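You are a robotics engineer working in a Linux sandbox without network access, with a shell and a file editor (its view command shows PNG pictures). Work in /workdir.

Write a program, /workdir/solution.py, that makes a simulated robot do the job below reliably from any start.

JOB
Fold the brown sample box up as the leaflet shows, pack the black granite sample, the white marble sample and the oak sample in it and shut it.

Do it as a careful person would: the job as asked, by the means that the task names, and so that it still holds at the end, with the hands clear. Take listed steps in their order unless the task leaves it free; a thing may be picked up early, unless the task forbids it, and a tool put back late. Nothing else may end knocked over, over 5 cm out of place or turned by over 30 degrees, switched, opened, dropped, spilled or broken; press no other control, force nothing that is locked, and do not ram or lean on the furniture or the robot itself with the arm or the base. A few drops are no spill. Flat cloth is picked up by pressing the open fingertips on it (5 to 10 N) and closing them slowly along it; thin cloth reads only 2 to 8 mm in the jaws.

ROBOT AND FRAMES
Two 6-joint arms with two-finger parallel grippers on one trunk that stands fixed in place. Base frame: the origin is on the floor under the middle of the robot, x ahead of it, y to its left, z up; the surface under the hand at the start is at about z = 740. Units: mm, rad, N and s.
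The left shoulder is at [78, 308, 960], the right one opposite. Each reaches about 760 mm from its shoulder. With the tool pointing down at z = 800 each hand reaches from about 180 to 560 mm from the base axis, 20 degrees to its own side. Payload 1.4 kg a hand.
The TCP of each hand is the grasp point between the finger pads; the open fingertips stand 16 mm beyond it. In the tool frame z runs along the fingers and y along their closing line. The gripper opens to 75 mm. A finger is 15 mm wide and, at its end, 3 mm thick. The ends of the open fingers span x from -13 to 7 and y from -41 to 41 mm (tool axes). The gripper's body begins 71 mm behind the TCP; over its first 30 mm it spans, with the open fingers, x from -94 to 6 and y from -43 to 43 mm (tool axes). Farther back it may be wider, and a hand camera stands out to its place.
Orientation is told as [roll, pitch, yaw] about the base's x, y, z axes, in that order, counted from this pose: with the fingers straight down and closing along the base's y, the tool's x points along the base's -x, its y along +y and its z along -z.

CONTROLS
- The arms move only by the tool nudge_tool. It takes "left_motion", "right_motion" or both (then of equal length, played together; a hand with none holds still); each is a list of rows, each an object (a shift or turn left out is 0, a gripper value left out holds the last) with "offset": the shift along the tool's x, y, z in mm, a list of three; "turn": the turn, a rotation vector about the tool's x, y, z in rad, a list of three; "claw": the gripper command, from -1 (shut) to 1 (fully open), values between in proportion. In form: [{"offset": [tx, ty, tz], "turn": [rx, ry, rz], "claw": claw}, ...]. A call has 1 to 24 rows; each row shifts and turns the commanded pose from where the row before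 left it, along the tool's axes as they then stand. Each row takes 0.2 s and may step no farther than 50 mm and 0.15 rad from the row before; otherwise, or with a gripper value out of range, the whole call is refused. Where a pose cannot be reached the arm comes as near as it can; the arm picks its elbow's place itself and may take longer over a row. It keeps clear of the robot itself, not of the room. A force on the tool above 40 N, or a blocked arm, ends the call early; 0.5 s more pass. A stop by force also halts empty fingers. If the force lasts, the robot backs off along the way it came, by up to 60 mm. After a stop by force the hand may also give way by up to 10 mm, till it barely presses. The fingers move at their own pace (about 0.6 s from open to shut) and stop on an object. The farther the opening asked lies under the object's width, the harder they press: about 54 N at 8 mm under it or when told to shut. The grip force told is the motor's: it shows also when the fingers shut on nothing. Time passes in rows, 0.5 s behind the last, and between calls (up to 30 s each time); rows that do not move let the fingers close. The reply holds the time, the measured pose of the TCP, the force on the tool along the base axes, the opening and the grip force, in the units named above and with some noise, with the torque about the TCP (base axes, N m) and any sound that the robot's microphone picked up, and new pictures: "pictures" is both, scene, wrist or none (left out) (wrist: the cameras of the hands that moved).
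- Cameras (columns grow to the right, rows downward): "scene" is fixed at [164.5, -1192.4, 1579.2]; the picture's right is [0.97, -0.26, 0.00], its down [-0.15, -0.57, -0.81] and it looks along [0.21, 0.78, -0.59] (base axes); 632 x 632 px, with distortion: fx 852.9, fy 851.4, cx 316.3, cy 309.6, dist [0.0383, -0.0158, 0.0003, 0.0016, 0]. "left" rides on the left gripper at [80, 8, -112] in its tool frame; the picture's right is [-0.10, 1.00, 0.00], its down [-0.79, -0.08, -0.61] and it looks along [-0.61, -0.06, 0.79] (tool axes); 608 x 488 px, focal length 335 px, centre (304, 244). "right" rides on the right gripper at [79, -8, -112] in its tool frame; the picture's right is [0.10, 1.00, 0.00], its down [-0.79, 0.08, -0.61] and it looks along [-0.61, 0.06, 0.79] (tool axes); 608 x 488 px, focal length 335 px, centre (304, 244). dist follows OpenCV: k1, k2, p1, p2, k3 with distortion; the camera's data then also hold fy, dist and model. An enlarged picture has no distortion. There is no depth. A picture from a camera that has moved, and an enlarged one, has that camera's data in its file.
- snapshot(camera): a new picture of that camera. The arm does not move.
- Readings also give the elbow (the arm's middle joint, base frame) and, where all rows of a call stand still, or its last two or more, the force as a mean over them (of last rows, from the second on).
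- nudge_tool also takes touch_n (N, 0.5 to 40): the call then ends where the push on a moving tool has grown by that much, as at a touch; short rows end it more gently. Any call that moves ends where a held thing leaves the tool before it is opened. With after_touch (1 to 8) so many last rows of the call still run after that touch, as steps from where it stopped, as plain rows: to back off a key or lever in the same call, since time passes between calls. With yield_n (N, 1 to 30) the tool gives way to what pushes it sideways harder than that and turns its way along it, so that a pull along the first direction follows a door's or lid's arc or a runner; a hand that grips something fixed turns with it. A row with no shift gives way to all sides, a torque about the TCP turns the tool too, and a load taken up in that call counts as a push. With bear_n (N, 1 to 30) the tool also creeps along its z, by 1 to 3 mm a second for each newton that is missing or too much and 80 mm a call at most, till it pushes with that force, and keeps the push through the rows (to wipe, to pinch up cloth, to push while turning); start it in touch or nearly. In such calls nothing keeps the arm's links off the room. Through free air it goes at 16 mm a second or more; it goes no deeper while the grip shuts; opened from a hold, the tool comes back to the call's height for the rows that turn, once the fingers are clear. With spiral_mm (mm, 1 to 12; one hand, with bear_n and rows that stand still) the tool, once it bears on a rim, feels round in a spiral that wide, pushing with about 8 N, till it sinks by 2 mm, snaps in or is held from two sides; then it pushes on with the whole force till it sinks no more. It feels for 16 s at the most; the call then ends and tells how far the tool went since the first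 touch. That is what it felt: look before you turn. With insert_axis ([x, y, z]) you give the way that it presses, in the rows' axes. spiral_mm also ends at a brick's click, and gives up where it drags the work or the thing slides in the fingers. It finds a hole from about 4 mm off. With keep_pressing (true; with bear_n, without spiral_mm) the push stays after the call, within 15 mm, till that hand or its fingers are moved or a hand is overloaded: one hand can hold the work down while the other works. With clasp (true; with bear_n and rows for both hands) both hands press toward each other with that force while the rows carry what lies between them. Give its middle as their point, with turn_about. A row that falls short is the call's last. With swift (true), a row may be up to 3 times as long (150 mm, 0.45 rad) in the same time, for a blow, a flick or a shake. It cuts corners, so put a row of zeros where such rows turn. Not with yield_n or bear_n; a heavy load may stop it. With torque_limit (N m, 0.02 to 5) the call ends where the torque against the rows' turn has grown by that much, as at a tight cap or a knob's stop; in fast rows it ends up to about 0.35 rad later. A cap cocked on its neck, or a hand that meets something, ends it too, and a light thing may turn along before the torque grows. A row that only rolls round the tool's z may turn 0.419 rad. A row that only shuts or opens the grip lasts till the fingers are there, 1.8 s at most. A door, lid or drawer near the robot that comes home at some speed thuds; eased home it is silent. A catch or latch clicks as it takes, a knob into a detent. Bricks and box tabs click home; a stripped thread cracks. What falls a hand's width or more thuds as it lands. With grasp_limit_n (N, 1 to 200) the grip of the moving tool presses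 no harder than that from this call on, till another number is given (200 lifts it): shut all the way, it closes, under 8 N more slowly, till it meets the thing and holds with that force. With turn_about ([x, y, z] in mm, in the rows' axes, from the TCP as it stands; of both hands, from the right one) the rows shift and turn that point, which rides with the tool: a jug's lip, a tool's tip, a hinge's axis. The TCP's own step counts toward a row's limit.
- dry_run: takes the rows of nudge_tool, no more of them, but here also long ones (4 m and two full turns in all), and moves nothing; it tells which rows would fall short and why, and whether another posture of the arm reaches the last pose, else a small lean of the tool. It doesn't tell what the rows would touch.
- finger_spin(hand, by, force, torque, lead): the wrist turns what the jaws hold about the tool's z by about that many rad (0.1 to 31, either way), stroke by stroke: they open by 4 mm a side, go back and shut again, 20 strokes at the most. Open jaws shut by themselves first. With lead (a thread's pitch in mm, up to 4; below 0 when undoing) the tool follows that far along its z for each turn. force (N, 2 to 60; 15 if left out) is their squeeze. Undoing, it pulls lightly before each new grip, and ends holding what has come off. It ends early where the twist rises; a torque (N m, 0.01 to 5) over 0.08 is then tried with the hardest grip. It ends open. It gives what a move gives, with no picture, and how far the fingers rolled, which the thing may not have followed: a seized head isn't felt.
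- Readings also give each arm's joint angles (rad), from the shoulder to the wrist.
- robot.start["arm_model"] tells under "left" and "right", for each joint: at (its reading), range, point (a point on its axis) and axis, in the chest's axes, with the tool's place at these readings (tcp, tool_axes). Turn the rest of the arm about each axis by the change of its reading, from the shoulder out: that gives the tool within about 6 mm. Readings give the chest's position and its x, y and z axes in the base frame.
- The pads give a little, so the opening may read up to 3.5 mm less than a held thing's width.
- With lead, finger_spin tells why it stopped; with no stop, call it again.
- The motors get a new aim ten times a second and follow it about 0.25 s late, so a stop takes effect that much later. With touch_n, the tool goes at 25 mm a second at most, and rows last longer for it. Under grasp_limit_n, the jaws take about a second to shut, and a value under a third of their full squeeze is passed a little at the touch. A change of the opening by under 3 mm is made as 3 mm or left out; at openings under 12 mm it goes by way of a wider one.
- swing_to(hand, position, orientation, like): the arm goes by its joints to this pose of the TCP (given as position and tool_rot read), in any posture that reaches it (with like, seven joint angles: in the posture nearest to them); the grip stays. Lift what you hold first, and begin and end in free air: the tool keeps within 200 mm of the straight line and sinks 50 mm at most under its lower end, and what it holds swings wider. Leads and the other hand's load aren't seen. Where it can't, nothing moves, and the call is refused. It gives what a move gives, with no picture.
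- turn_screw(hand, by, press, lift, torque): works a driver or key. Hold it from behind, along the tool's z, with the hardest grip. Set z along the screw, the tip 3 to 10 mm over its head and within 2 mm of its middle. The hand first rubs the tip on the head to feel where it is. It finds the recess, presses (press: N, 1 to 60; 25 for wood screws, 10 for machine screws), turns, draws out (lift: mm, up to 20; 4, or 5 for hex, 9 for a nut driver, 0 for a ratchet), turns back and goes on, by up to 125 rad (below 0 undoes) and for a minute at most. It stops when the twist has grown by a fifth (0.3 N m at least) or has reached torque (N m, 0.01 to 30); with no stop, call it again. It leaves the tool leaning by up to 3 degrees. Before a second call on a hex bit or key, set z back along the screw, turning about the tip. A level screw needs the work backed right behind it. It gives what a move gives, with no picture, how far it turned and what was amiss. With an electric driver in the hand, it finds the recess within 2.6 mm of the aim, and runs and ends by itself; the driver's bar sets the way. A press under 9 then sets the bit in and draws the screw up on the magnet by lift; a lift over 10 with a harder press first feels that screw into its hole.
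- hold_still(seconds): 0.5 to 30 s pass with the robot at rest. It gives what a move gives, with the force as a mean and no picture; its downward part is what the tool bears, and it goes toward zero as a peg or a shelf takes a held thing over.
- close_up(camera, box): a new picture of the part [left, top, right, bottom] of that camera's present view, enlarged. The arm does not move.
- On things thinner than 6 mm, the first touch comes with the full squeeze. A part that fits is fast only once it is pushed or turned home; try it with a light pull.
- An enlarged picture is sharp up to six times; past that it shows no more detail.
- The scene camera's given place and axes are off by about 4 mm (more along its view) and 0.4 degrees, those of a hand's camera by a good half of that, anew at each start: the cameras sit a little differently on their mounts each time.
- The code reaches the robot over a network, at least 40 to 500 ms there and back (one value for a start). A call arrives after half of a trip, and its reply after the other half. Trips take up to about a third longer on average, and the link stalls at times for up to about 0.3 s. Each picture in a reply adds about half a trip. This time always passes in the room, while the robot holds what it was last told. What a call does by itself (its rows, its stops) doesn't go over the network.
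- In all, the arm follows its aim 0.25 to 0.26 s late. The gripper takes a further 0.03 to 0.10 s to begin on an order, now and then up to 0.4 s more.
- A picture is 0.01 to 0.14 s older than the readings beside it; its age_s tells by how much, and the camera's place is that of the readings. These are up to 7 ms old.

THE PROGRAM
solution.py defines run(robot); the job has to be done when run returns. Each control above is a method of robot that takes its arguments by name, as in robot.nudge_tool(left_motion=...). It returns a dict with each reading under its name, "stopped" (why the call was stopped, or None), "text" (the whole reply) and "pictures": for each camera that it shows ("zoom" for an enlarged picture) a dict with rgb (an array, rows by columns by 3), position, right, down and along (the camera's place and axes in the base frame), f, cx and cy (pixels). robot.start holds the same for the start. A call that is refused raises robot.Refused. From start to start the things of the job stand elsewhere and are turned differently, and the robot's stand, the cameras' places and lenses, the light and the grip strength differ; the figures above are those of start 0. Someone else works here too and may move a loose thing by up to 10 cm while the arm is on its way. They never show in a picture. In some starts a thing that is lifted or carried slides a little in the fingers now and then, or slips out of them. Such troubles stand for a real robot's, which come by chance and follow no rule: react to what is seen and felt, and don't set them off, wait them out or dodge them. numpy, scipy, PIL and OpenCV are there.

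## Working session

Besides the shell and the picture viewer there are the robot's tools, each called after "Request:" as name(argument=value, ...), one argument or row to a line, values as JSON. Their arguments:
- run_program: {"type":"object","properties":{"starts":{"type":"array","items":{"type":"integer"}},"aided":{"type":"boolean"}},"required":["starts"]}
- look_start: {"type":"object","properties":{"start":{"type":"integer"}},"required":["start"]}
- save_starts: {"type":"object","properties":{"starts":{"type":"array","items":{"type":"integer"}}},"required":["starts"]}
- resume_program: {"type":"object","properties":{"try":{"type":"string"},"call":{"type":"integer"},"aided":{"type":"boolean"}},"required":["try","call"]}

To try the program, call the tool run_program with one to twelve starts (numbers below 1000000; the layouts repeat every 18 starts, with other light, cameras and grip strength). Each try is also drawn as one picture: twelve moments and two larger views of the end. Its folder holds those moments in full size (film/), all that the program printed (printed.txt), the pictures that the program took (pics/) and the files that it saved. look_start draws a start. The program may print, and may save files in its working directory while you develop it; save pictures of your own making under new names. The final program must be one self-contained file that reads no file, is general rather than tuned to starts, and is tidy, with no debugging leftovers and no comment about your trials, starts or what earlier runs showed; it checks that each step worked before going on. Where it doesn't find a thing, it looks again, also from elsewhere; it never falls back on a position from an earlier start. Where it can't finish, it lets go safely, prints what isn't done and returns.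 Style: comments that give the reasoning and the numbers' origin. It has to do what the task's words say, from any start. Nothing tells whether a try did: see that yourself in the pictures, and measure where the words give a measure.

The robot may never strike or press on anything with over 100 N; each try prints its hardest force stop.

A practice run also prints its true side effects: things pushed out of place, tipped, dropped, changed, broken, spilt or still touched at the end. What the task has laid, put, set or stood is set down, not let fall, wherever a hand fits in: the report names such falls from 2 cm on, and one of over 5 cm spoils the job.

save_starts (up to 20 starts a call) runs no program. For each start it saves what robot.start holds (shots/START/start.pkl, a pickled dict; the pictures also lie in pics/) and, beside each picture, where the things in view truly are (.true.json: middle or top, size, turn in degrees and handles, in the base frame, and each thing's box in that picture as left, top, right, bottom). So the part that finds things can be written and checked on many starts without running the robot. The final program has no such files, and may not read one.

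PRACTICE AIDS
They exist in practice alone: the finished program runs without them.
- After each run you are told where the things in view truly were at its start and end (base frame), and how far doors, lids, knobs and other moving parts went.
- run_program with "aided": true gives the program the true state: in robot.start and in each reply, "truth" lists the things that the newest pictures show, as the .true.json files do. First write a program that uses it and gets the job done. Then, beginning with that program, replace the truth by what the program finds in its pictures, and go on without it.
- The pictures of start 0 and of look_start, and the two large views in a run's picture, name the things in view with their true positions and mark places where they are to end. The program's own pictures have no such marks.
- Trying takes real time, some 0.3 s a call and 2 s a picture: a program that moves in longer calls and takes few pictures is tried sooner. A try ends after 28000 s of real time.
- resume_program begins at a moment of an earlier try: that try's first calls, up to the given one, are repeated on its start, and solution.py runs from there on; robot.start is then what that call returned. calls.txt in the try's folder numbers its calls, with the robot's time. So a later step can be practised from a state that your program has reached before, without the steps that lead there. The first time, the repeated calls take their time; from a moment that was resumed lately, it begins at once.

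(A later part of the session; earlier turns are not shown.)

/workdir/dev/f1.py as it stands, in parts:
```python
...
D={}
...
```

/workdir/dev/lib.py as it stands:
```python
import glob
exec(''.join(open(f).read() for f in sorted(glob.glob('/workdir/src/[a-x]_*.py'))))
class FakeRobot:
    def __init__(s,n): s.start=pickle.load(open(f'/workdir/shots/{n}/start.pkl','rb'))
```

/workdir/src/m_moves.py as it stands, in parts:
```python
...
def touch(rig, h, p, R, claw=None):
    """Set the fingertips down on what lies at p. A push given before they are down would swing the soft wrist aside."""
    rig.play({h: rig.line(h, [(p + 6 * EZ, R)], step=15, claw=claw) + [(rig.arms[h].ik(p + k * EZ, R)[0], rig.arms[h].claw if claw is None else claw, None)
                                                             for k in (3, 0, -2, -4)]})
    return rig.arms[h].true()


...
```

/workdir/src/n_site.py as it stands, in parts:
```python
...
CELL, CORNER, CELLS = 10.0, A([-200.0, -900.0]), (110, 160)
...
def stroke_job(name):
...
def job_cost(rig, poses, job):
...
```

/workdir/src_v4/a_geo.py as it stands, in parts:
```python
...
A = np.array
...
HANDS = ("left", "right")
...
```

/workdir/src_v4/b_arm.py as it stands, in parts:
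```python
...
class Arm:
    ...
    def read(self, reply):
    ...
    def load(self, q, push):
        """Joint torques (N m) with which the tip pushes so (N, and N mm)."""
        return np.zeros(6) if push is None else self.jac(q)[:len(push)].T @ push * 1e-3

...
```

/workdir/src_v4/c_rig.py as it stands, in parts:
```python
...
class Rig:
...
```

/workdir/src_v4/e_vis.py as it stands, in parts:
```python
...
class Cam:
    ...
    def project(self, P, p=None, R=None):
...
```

```bash
cd /workdir; cat >> dev/f1.py <<'E'
print('pooled')
for j in range(6):
    X=[];y=[]
    for (s,h),(cmd,aim,q,way,tags,T,dq) in D.items():
        m=(np.abs(dq[:,j])>.5)&(np.abs(way[:,j])==1)
        X.append(np.c_[way[m,j],way[m,j]*np.abs(T[m,j]),np.ones(m.sum()),T[m,j],q[m,j]-q[:,j].mean(),np.tanh(dq[m,j]/40)]); y.append(np.degrees(cmd-q)[m,j])
    X=np.vstack(X);y=np.concatenate(y); c=np.linalg.lstsq(X,y,rcond=1e-6)[0]; r=y-X@c
    qq=np.concatenate([v[2][(np.abs(v[6][:,j])>.5)&(np.abs(v[3][:,j])==1),j] for v in D.values()])
    idx=np.concatenate([np.full(((np.abs(v[6][:,j])>.5)&(np.abs(v[3][:,j])==1)).sum(),i) for i,v in enumerate(D.values())])
    ks=np.arange(1,400); P=A([[sum(abs((w*np.exp(1j*k*qq))[idx==i].sum())**2 for i in range(6))/(r@r) for k in ks] for w in (r,r*X[:,0])])
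    print(j+1,c,round(r.std(),2),ks[P.argmax(1)],P.max(1))
E
python3 dev/f1.py | sed -n '/pooled/,$p'
```

```text
pooled
1 [ 0.46  0.    0.03  0.    0.1  -0.31] 0.16 [156   1] [3.07 3.05]
2 [ 0.53  0.09 -0.12  0.   -0.1  -0.1 ] 0.18 [176  83] [3.19 2.68]
3 [ 0.41  0.09  0.01 -0.    0.1   0.19] 0.3 [1 1] [13.79  4.08]
4 [ 0.77  0.38 -0.13 -0.51 -0.42  0.35] 0.28 [  1 220] [11.98  3.29]
5 [0.75 0.11 0.07 1.62 1.22 0.28] 0.14 [346   1] [3.08 3.44]
6 [ 0.73 -0.    0.03 -0.   -0.01  0.41] 0.19 [376 168] [2.66 2.71]
```

```bash
cd /workdir; grep -h -o "TEXT.*" runs/*/printed.txt | sed 's/TEXT [0-9]* //; s/[0-9][0-9.]*/N/g' | sort | uniq -c | sort -rn | cut -c1-330 | head -20; grep -l blocked runs/*/printed.txt; grep -h -B3 -A1 blocked runs/*/printed.txt | cut -c1-300 | head -20
```

```text
     13 ['stopped in row N (left hand): the held thing left the tool; the commanded pose is now the measured one']
     11 ['right hand out of reach, approached as far as the arm can: row N (row N: the arm would meet the other arm; short by N mm and N rad)']
      5 ["right hand out of reach, approached as far as the arm can: row N (row N: the arm would meet the robot's body; short by N mm and N rad)"]
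      3 ['stopped in row N (right hand): the held thing left the tool; the commanded pose is now the measured one']
      2 ['left hand out of reach, approached as far as the arm can: row N (row N: the arm would meet the other arm; short by N mm and N rad)']
      2 ['heard: click, click']
      1 ['stops so far: N, the hardest at N N', 'stopped in row N (right hand): the force on the tool passed its limit at N N (the readings are from after the stop); the commanded pose is now the me']
      1 ['stops so far: N', 'stopped in row N (right hand): the arm was blocked; the commanded pose is now the measured one']
      1 ['left hand out of reach, approached as far as the arm can: row N (row N: joint N at its end (N is at the shoulder); short by N mm and N rad)']
runs/044_start16/printed.txt
10 {'far side': 136, 'far front ear': -2, 'far back ear': -2, 'near side': 72, 'near back ear': -1} [-33.3  -2.3  21.3] [4.7 1.5 4.5] 2.8 16.8 ([380.0, -39.0, 741.0], 14.0, 0)
14 {'far side': 137, 'far front ear': -3, 'far back ear': -4, 'near side': 72, 'near back ear': -1} [-36.3  -2.7  20.6] [7.1 2.3 7. ] 3.0 17.8 ([379.0, -40.0, 741.0], 14.0, 0)
18 {'far side': 139, 'far front ear': -6, 'far back ear': -6, 'near side': 72, 'near back ear': -1} [-40.5  -3.4  19.8] [ 8.5  3.4 12.7] 3.5 20.9 ([376.0, -41.0, 741.0], 14.0, 0)
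TEXT 143 ['stops so far: 1', 'stopped in row 5 (right hand): the arm was blocked; the commanded pose is now the measured one']
Traceback (most recent call last):
```

```bash
cd /workdir
ls shots; cat dev/r2.py; python3 - <<'E'
import cv2,pickle,numpy as np
ims=[]
for n in (1,2,5,7,8,12,13,14,17):
    s=pickle.load(open(f'/workdir/shots/{n}/start.pkl','rb'))['pictures']
    a=cv2.resize(s['scene']['rgb'],(400,400),interpolation=cv2.INTER_AREA)
    b=np.vstack([cv2.resize(s[h]['rgb'],(250,200),interpolation=cv2.INTER_AREA) for h in ('left','right')])
    ims.append(np.hstack([a,b])); print(n,np.round(s['scene']['position']),end=' ')
cv2.imwrite('/tmp/a.png',np.vstack([np.hstack(ims[i:i+3]) for i in (0,3,6)])[...,::-1])
E
```

```text
0
1
10
11
12
13
14
15
16
17
2
3
4
5
6
7
8
9
exec(open('dev/lib.py').read())
ims=[]
xs=np.arange(780,120,-2.4); ys=np.arange(460,-620,-2.4)
P=np.stack([*np.meshgrid(xs,ys,indexing='ij'),np.full((len(xs),len(ys)),740.)],-1)
for s in range(18):
    st=FakeRobot(s).start; cam=Cam(st['pictures']['scene'])
    uv=cam.project(P).astype(np.float32)-0.5
    im=cv2.remap(cam.rgb,uv[...,0],uv[...,1],cv2.INTER_LINEAR)
    for x in range(200,800,100): cv2.line(im,(0,int((780-x)/2.4)),(999,int((780-x)/2.4)),(255,0,0) if x==500 else (255,255,0),1)
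    for y in range(-600,500,200): cv2.line(im,(int((460-y)/2.4),0),(int((460-y)/2.4),999),(255,0,0) if y==0 else (255,255,0),1)
    cv2.putText(im,str(s),(400,25),0,0.8,(0,255,255),2)
    ims.append(im)
ims+= [im*0]*2
cv2.imwrite('dev/rect.png',np.vstack([np.hstack(ims[i:i+4]) for i in range(0,20,4)])[...,::-1])
1 [  22. -759. 1452.] 2 [ -312. -1168.  1910.] 5 [  87. -693. 1516.] 7 [ 362.  568. 1704.] 8 [-124. -706. 1507.] 12 [  23. -658. 1380.] 13 [ -15. -762. 1493.] 14 [  70.  526. 1634.] 17 [  99.  770. 1941.] 
```

View /tmp/a.png

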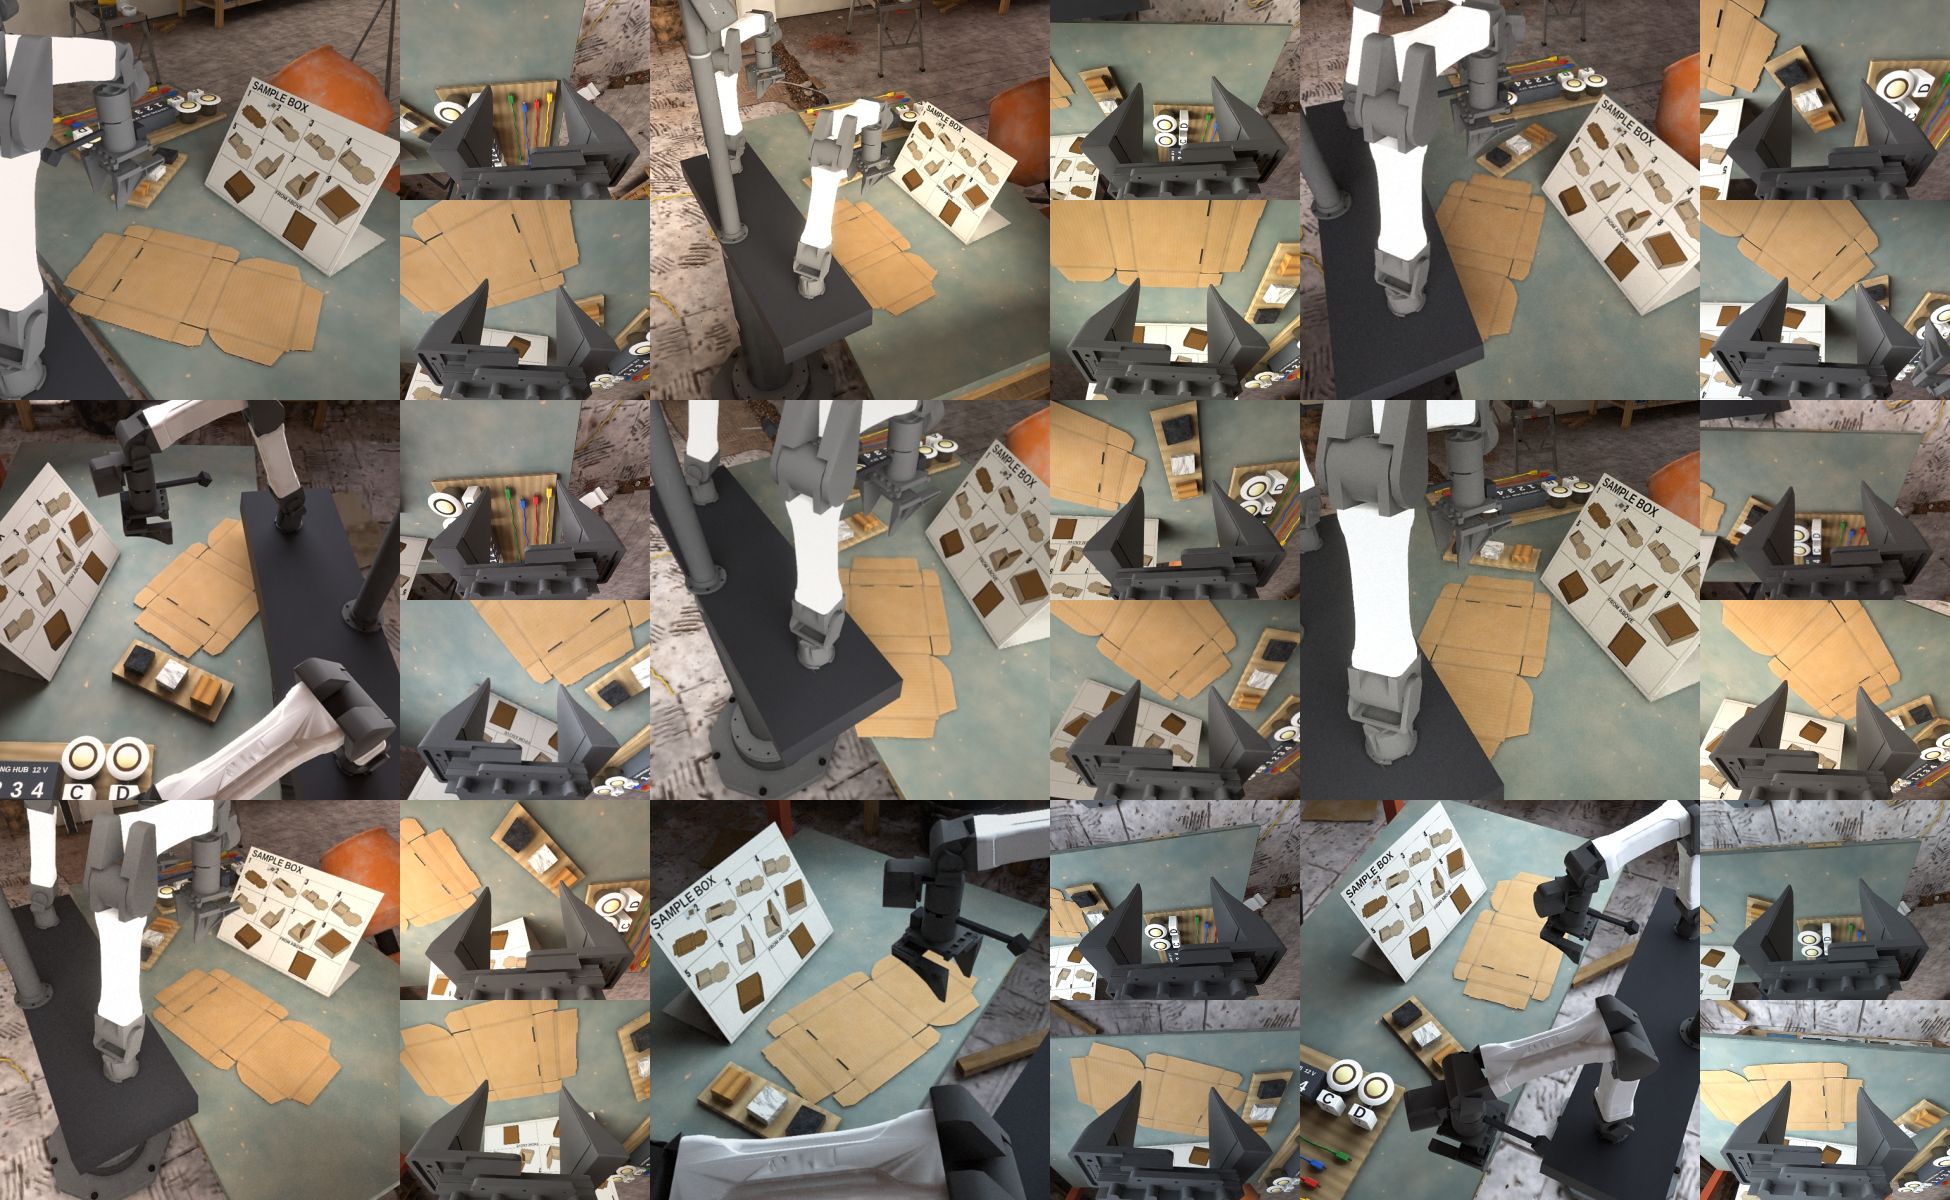

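```bash
cd /workdir; cat > dev/p2.py <<'E'
exec(open('/workdir/dev/lib.py').read())
LAY=A([(433,-248,-31),(380,-167,32),(307,-81,4),(347,3,-11),(430,-36,-17),(288,-103,-37),(440,-180,-33),(280,-180,-43),(303,-208,-34),(299,-128,-11),(383,-154,-4),(393,-106,-25),(350,-50,-41),(374,-187,16),(505,-66,-12),(371,-75,-28),(401,-45,16),(481,-121,8)],float)
rig=Rig(FakeRobot(0)); rig.firm=rig.clear=np.full(CELLS,99.)
for n in ('far side','near side'): print(n,job_cost(rig,LAY,stroke_job(n)).round())
for th in (-40,-20,0,20):
  for y in (0,-120,-250):
    P=A([(x,y,th) for x in range(240,580,30)],float)
    print(th,y,np.minimum(*[job_cost(rig,P,stroke_job(n)) for n in ('far side','near side')]).round())
for n in (0,1,2,5,7,14): s=FakeRobot(n).start; print(s['left_position'],s['right_position'],s['chest position'])
E
python3 dev/p2.py
```

```text
far side [  0.   0.   0.   0. 500.   0.   0.   0.   0.   0.   0.   0.   0.   0. 500.   0.  24. 500.]
near side [  9.   7. 407.  16.  22. 151.   9.  36.  26. 398.   7.   0.   0.   0. 500.   0.  24. 500.]
-40 0 [  8.   0.   0.   0.   0.   0.   0.   9.  27. 500. 500. 500.]
-40 -120 [  8.   0.   0.   0.   0.   0.   0.   0.   9.  18. 500. 500.]
-40 -250 [  8.   0.   0.   0.   0.   0.   0.   0.   9.  62. 500. 500.]
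-20 0 [  0.   0.   0.   0.   0.   9.   9. 500. 500. 500. 500. 500.]
-20 -120 [  0.   0.   0.   0.   0.   0.   0.   9. 500. 500. 500. 500.]
-20 -250 [  0.   0.   0.   0.   0.   0.   0.   0.   0. 500. 500. 500.]
0 0 [  0.   0.   0.   0.   9. 500.  61. 500. 500. 500. 500. 500.]
0 -120 [  0.   0.   0.   0.   0.   0.   0.   9. 500. 500. 500. 500.]
0 -250 [  9.   0.   0.   0.   0.   0.   0.   0. 500. 500. 500. 500.]
20 0 [  0.   0.   0.   0.   0.   9.   9. 500. 500. 500. 500. 500.]
20 -120 [  0.   0.   0.   0.   0.   0.  25. 500. 500. 500. 500. 500.]
20 -250 [ 11.   0.   0.   0.   0.   0.   0.   0. 500. 500. 500. 500.]
[288.1, 430.1, 999.0] [285.6, -171.0, 981.5] [-0.0, -0.2, 960.0]
[327.1, 520.0, 953.6] [315.7, -106.8, 951.3] [-0.2, 0.0, 960.1]
[226.6, 497.2, 1021.2] [323.4, -75.8, 950.3] [-0.1, -0.2, 960.1]
[351.6, 178.5, 951.1] [263.0, -67.2, 1005.0] [0.1, -0.1, 959.9]
[359.5, 472.1, 951.5] [365.8, -211.6, 950.1] [-0.0, -0.0, 960.0]
[243.6, 484.9, 1010.5] [317.1, -97.7, 977.4] [-0.1, -0.1, 960.0]
```

```bash
cd /workdir; cat > dev/k3.py <<'E'
exec(open('/workdir/dev/lib.py').read())
ims=[]
for n in range(18):
    rb=FakeRobot(n); rig=Rig(rb)
    for h in HANDS:
        a=rig.arms[h]; cam=Cam(rb.start['pictures'][h],a.cam_p,a.cam_R)
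        for s in (-1,1):
            uv=cam.project(A([6.5,s*(a.width/2+1.5),0]))
            u,v=uv.round().astype(int)
            im=cv2.resize(cam.rgb[v-20:v+20,u-20:u+20],None,fx=3,fy=3,interpolation=cv2.INTER_NEAREST)
            cv2.circle(im,tuple(((uv-[u,v]+20)*3).astype(int)),2,(255,0,0),-1); ims.append(im)
    if n<3: print(a.cam_p,cam.f,cam.c,cam.dist, rb.start['pictures'][h].keys())
cv2.imwrite('/tmp/a.png',np.vstack([np.hstack(ims[i:i+12]) for i in range(0,72,12)])[...,::-1])
E
python3 dev/k3.py
```

```text
[  79.    -7.9 -129.5] [335.4 335.4] [304. 244.] None dict_keys(['position', 'right', 'down', 'along', 'f', 'cx', 'cy', 'age_s', 'rgb'])
[  79.4   -8.1 -129.2] [335.4 335.4] [304. 244.] None dict_keys(['position', 'right', 'down', 'along', 'f', 'cx', 'cy', 'age_s', 'rgb'])
[  79.6   -8.1 -129.3] [335.4 335.4] [304. 244.] None dict_keys(['position', 'right', 'down', 'along', 'f', 'cx', 'cy', 'age_s', 'rgb'])
```

View /tmp/a.png

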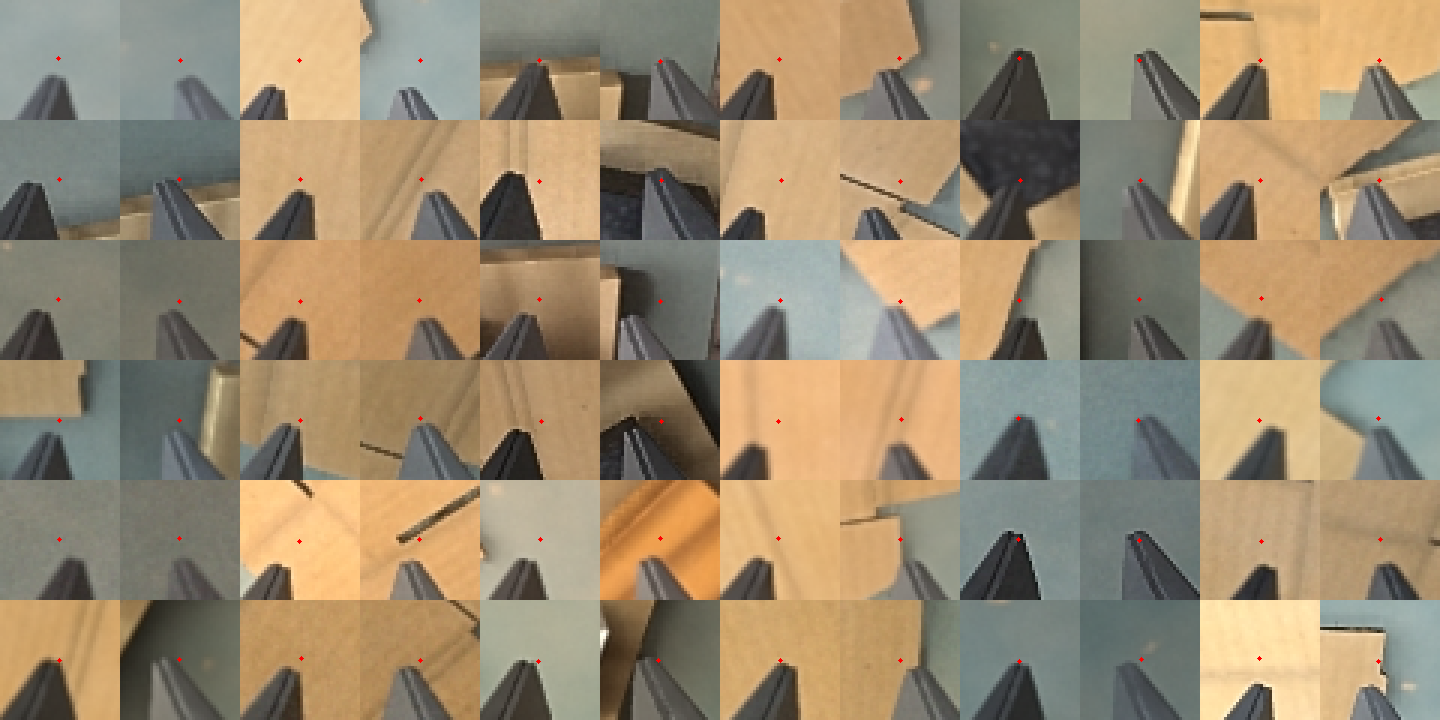

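```bash
cd /workdir && ls src dev && wc -l src/*.py && cat mk.sh
```

```text
Run 034: SINGLE-HAND stroke() WORKS: flap 2 strokes -> 141 (rest 78); side 3 strokes -> 135 (rest 72). Edge slides on pad when rel angle >~34 (mu~0.6). First stroke needs tilt<=10..15 (far edge x<=500). ckpt 034_start16/farside call 101.
Run 035: flap reaches >=160 (d=36 too big: B slips past edge -> use d<=30). Ear sweep works (138-153 -> rest 75-84) but lowers side rest by ~8 and can jam if side is pushed past 90 (push far out/low). A stop seems to reset BOTH hands' commands.
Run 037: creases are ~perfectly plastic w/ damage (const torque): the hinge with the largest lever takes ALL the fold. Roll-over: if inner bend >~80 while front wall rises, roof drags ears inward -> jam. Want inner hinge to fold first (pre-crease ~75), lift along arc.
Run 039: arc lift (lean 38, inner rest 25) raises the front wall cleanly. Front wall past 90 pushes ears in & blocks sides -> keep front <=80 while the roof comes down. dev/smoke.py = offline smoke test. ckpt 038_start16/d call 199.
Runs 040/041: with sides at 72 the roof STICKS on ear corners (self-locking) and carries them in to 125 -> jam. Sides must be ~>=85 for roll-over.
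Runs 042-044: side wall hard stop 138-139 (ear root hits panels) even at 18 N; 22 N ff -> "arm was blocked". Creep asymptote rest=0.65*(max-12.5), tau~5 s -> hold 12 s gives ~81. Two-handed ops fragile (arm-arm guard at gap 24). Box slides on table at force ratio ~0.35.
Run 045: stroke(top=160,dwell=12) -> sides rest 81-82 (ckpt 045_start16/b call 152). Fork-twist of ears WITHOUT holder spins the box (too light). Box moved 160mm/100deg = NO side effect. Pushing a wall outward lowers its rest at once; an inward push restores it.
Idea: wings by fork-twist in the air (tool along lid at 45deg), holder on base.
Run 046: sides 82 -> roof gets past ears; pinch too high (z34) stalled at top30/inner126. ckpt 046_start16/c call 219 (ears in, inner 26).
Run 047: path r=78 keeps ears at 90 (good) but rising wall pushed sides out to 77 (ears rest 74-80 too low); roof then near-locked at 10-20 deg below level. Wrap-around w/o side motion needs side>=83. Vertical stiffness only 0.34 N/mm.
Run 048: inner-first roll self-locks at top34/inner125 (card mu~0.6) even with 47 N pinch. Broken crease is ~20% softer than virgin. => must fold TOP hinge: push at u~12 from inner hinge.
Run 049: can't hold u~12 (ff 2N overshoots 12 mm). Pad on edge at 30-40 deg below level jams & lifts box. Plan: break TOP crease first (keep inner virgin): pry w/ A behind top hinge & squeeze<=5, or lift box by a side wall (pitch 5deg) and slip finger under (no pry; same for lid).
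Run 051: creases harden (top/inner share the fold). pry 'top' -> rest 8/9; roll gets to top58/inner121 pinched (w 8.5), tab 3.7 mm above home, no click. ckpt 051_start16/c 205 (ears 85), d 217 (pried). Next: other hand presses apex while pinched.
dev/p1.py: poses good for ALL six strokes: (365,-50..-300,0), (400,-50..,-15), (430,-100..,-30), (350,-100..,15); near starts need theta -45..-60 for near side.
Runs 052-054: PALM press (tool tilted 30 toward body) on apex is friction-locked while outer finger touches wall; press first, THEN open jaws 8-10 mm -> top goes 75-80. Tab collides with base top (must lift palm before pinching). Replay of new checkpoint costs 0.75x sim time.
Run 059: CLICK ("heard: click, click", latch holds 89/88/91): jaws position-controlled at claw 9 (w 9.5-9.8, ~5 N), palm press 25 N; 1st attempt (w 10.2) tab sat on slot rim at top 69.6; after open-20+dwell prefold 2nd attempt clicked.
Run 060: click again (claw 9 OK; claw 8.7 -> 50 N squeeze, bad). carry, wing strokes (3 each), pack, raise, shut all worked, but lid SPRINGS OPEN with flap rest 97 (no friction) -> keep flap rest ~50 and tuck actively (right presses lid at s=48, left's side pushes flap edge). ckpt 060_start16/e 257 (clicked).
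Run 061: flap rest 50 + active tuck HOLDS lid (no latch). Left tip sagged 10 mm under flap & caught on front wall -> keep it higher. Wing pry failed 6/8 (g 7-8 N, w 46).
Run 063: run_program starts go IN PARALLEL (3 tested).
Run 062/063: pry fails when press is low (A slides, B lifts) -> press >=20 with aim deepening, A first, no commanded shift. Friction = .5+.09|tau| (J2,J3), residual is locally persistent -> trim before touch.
dev:
a.png
an1.py
an2.py
an3.py
b.png
body.pkl
cal.pkl
e.py
e1.py
e_pry.py
f1.py
g1.py
g2.py
g3.py
guard_pairs.pkl
k1.py
k2.py
k3.py
lib.py
lib0.py
p1.py
p2.py
pnp.py
r2.py
rect.png
rect.py
scenes0.png
scenes1.png
scenes2.png
smoke.py
t1.py
t2.py

src:
a_geo.py
b_arm.py
c_rig.py
d_box.py
e_vis.py
m_moves.py
n_site.py
x_dev.py
   70 src/a_geo.py
  156 src/b_arm.py
  175 src/c_rig.py
   74 src/d_box.py
  129 src/e_vis.py
  325 src/m_moves.py
  227 src/n_site.py
  108 src/x_dev.py
 1264 total
#!/bin/bash
cd /workdir; cat src/[a-w]_*.py src/x_dev.py ${1:-dev/e.py} > solution.py; python3 -c "import ast;ast.parse(open('solution.py').read())"
```

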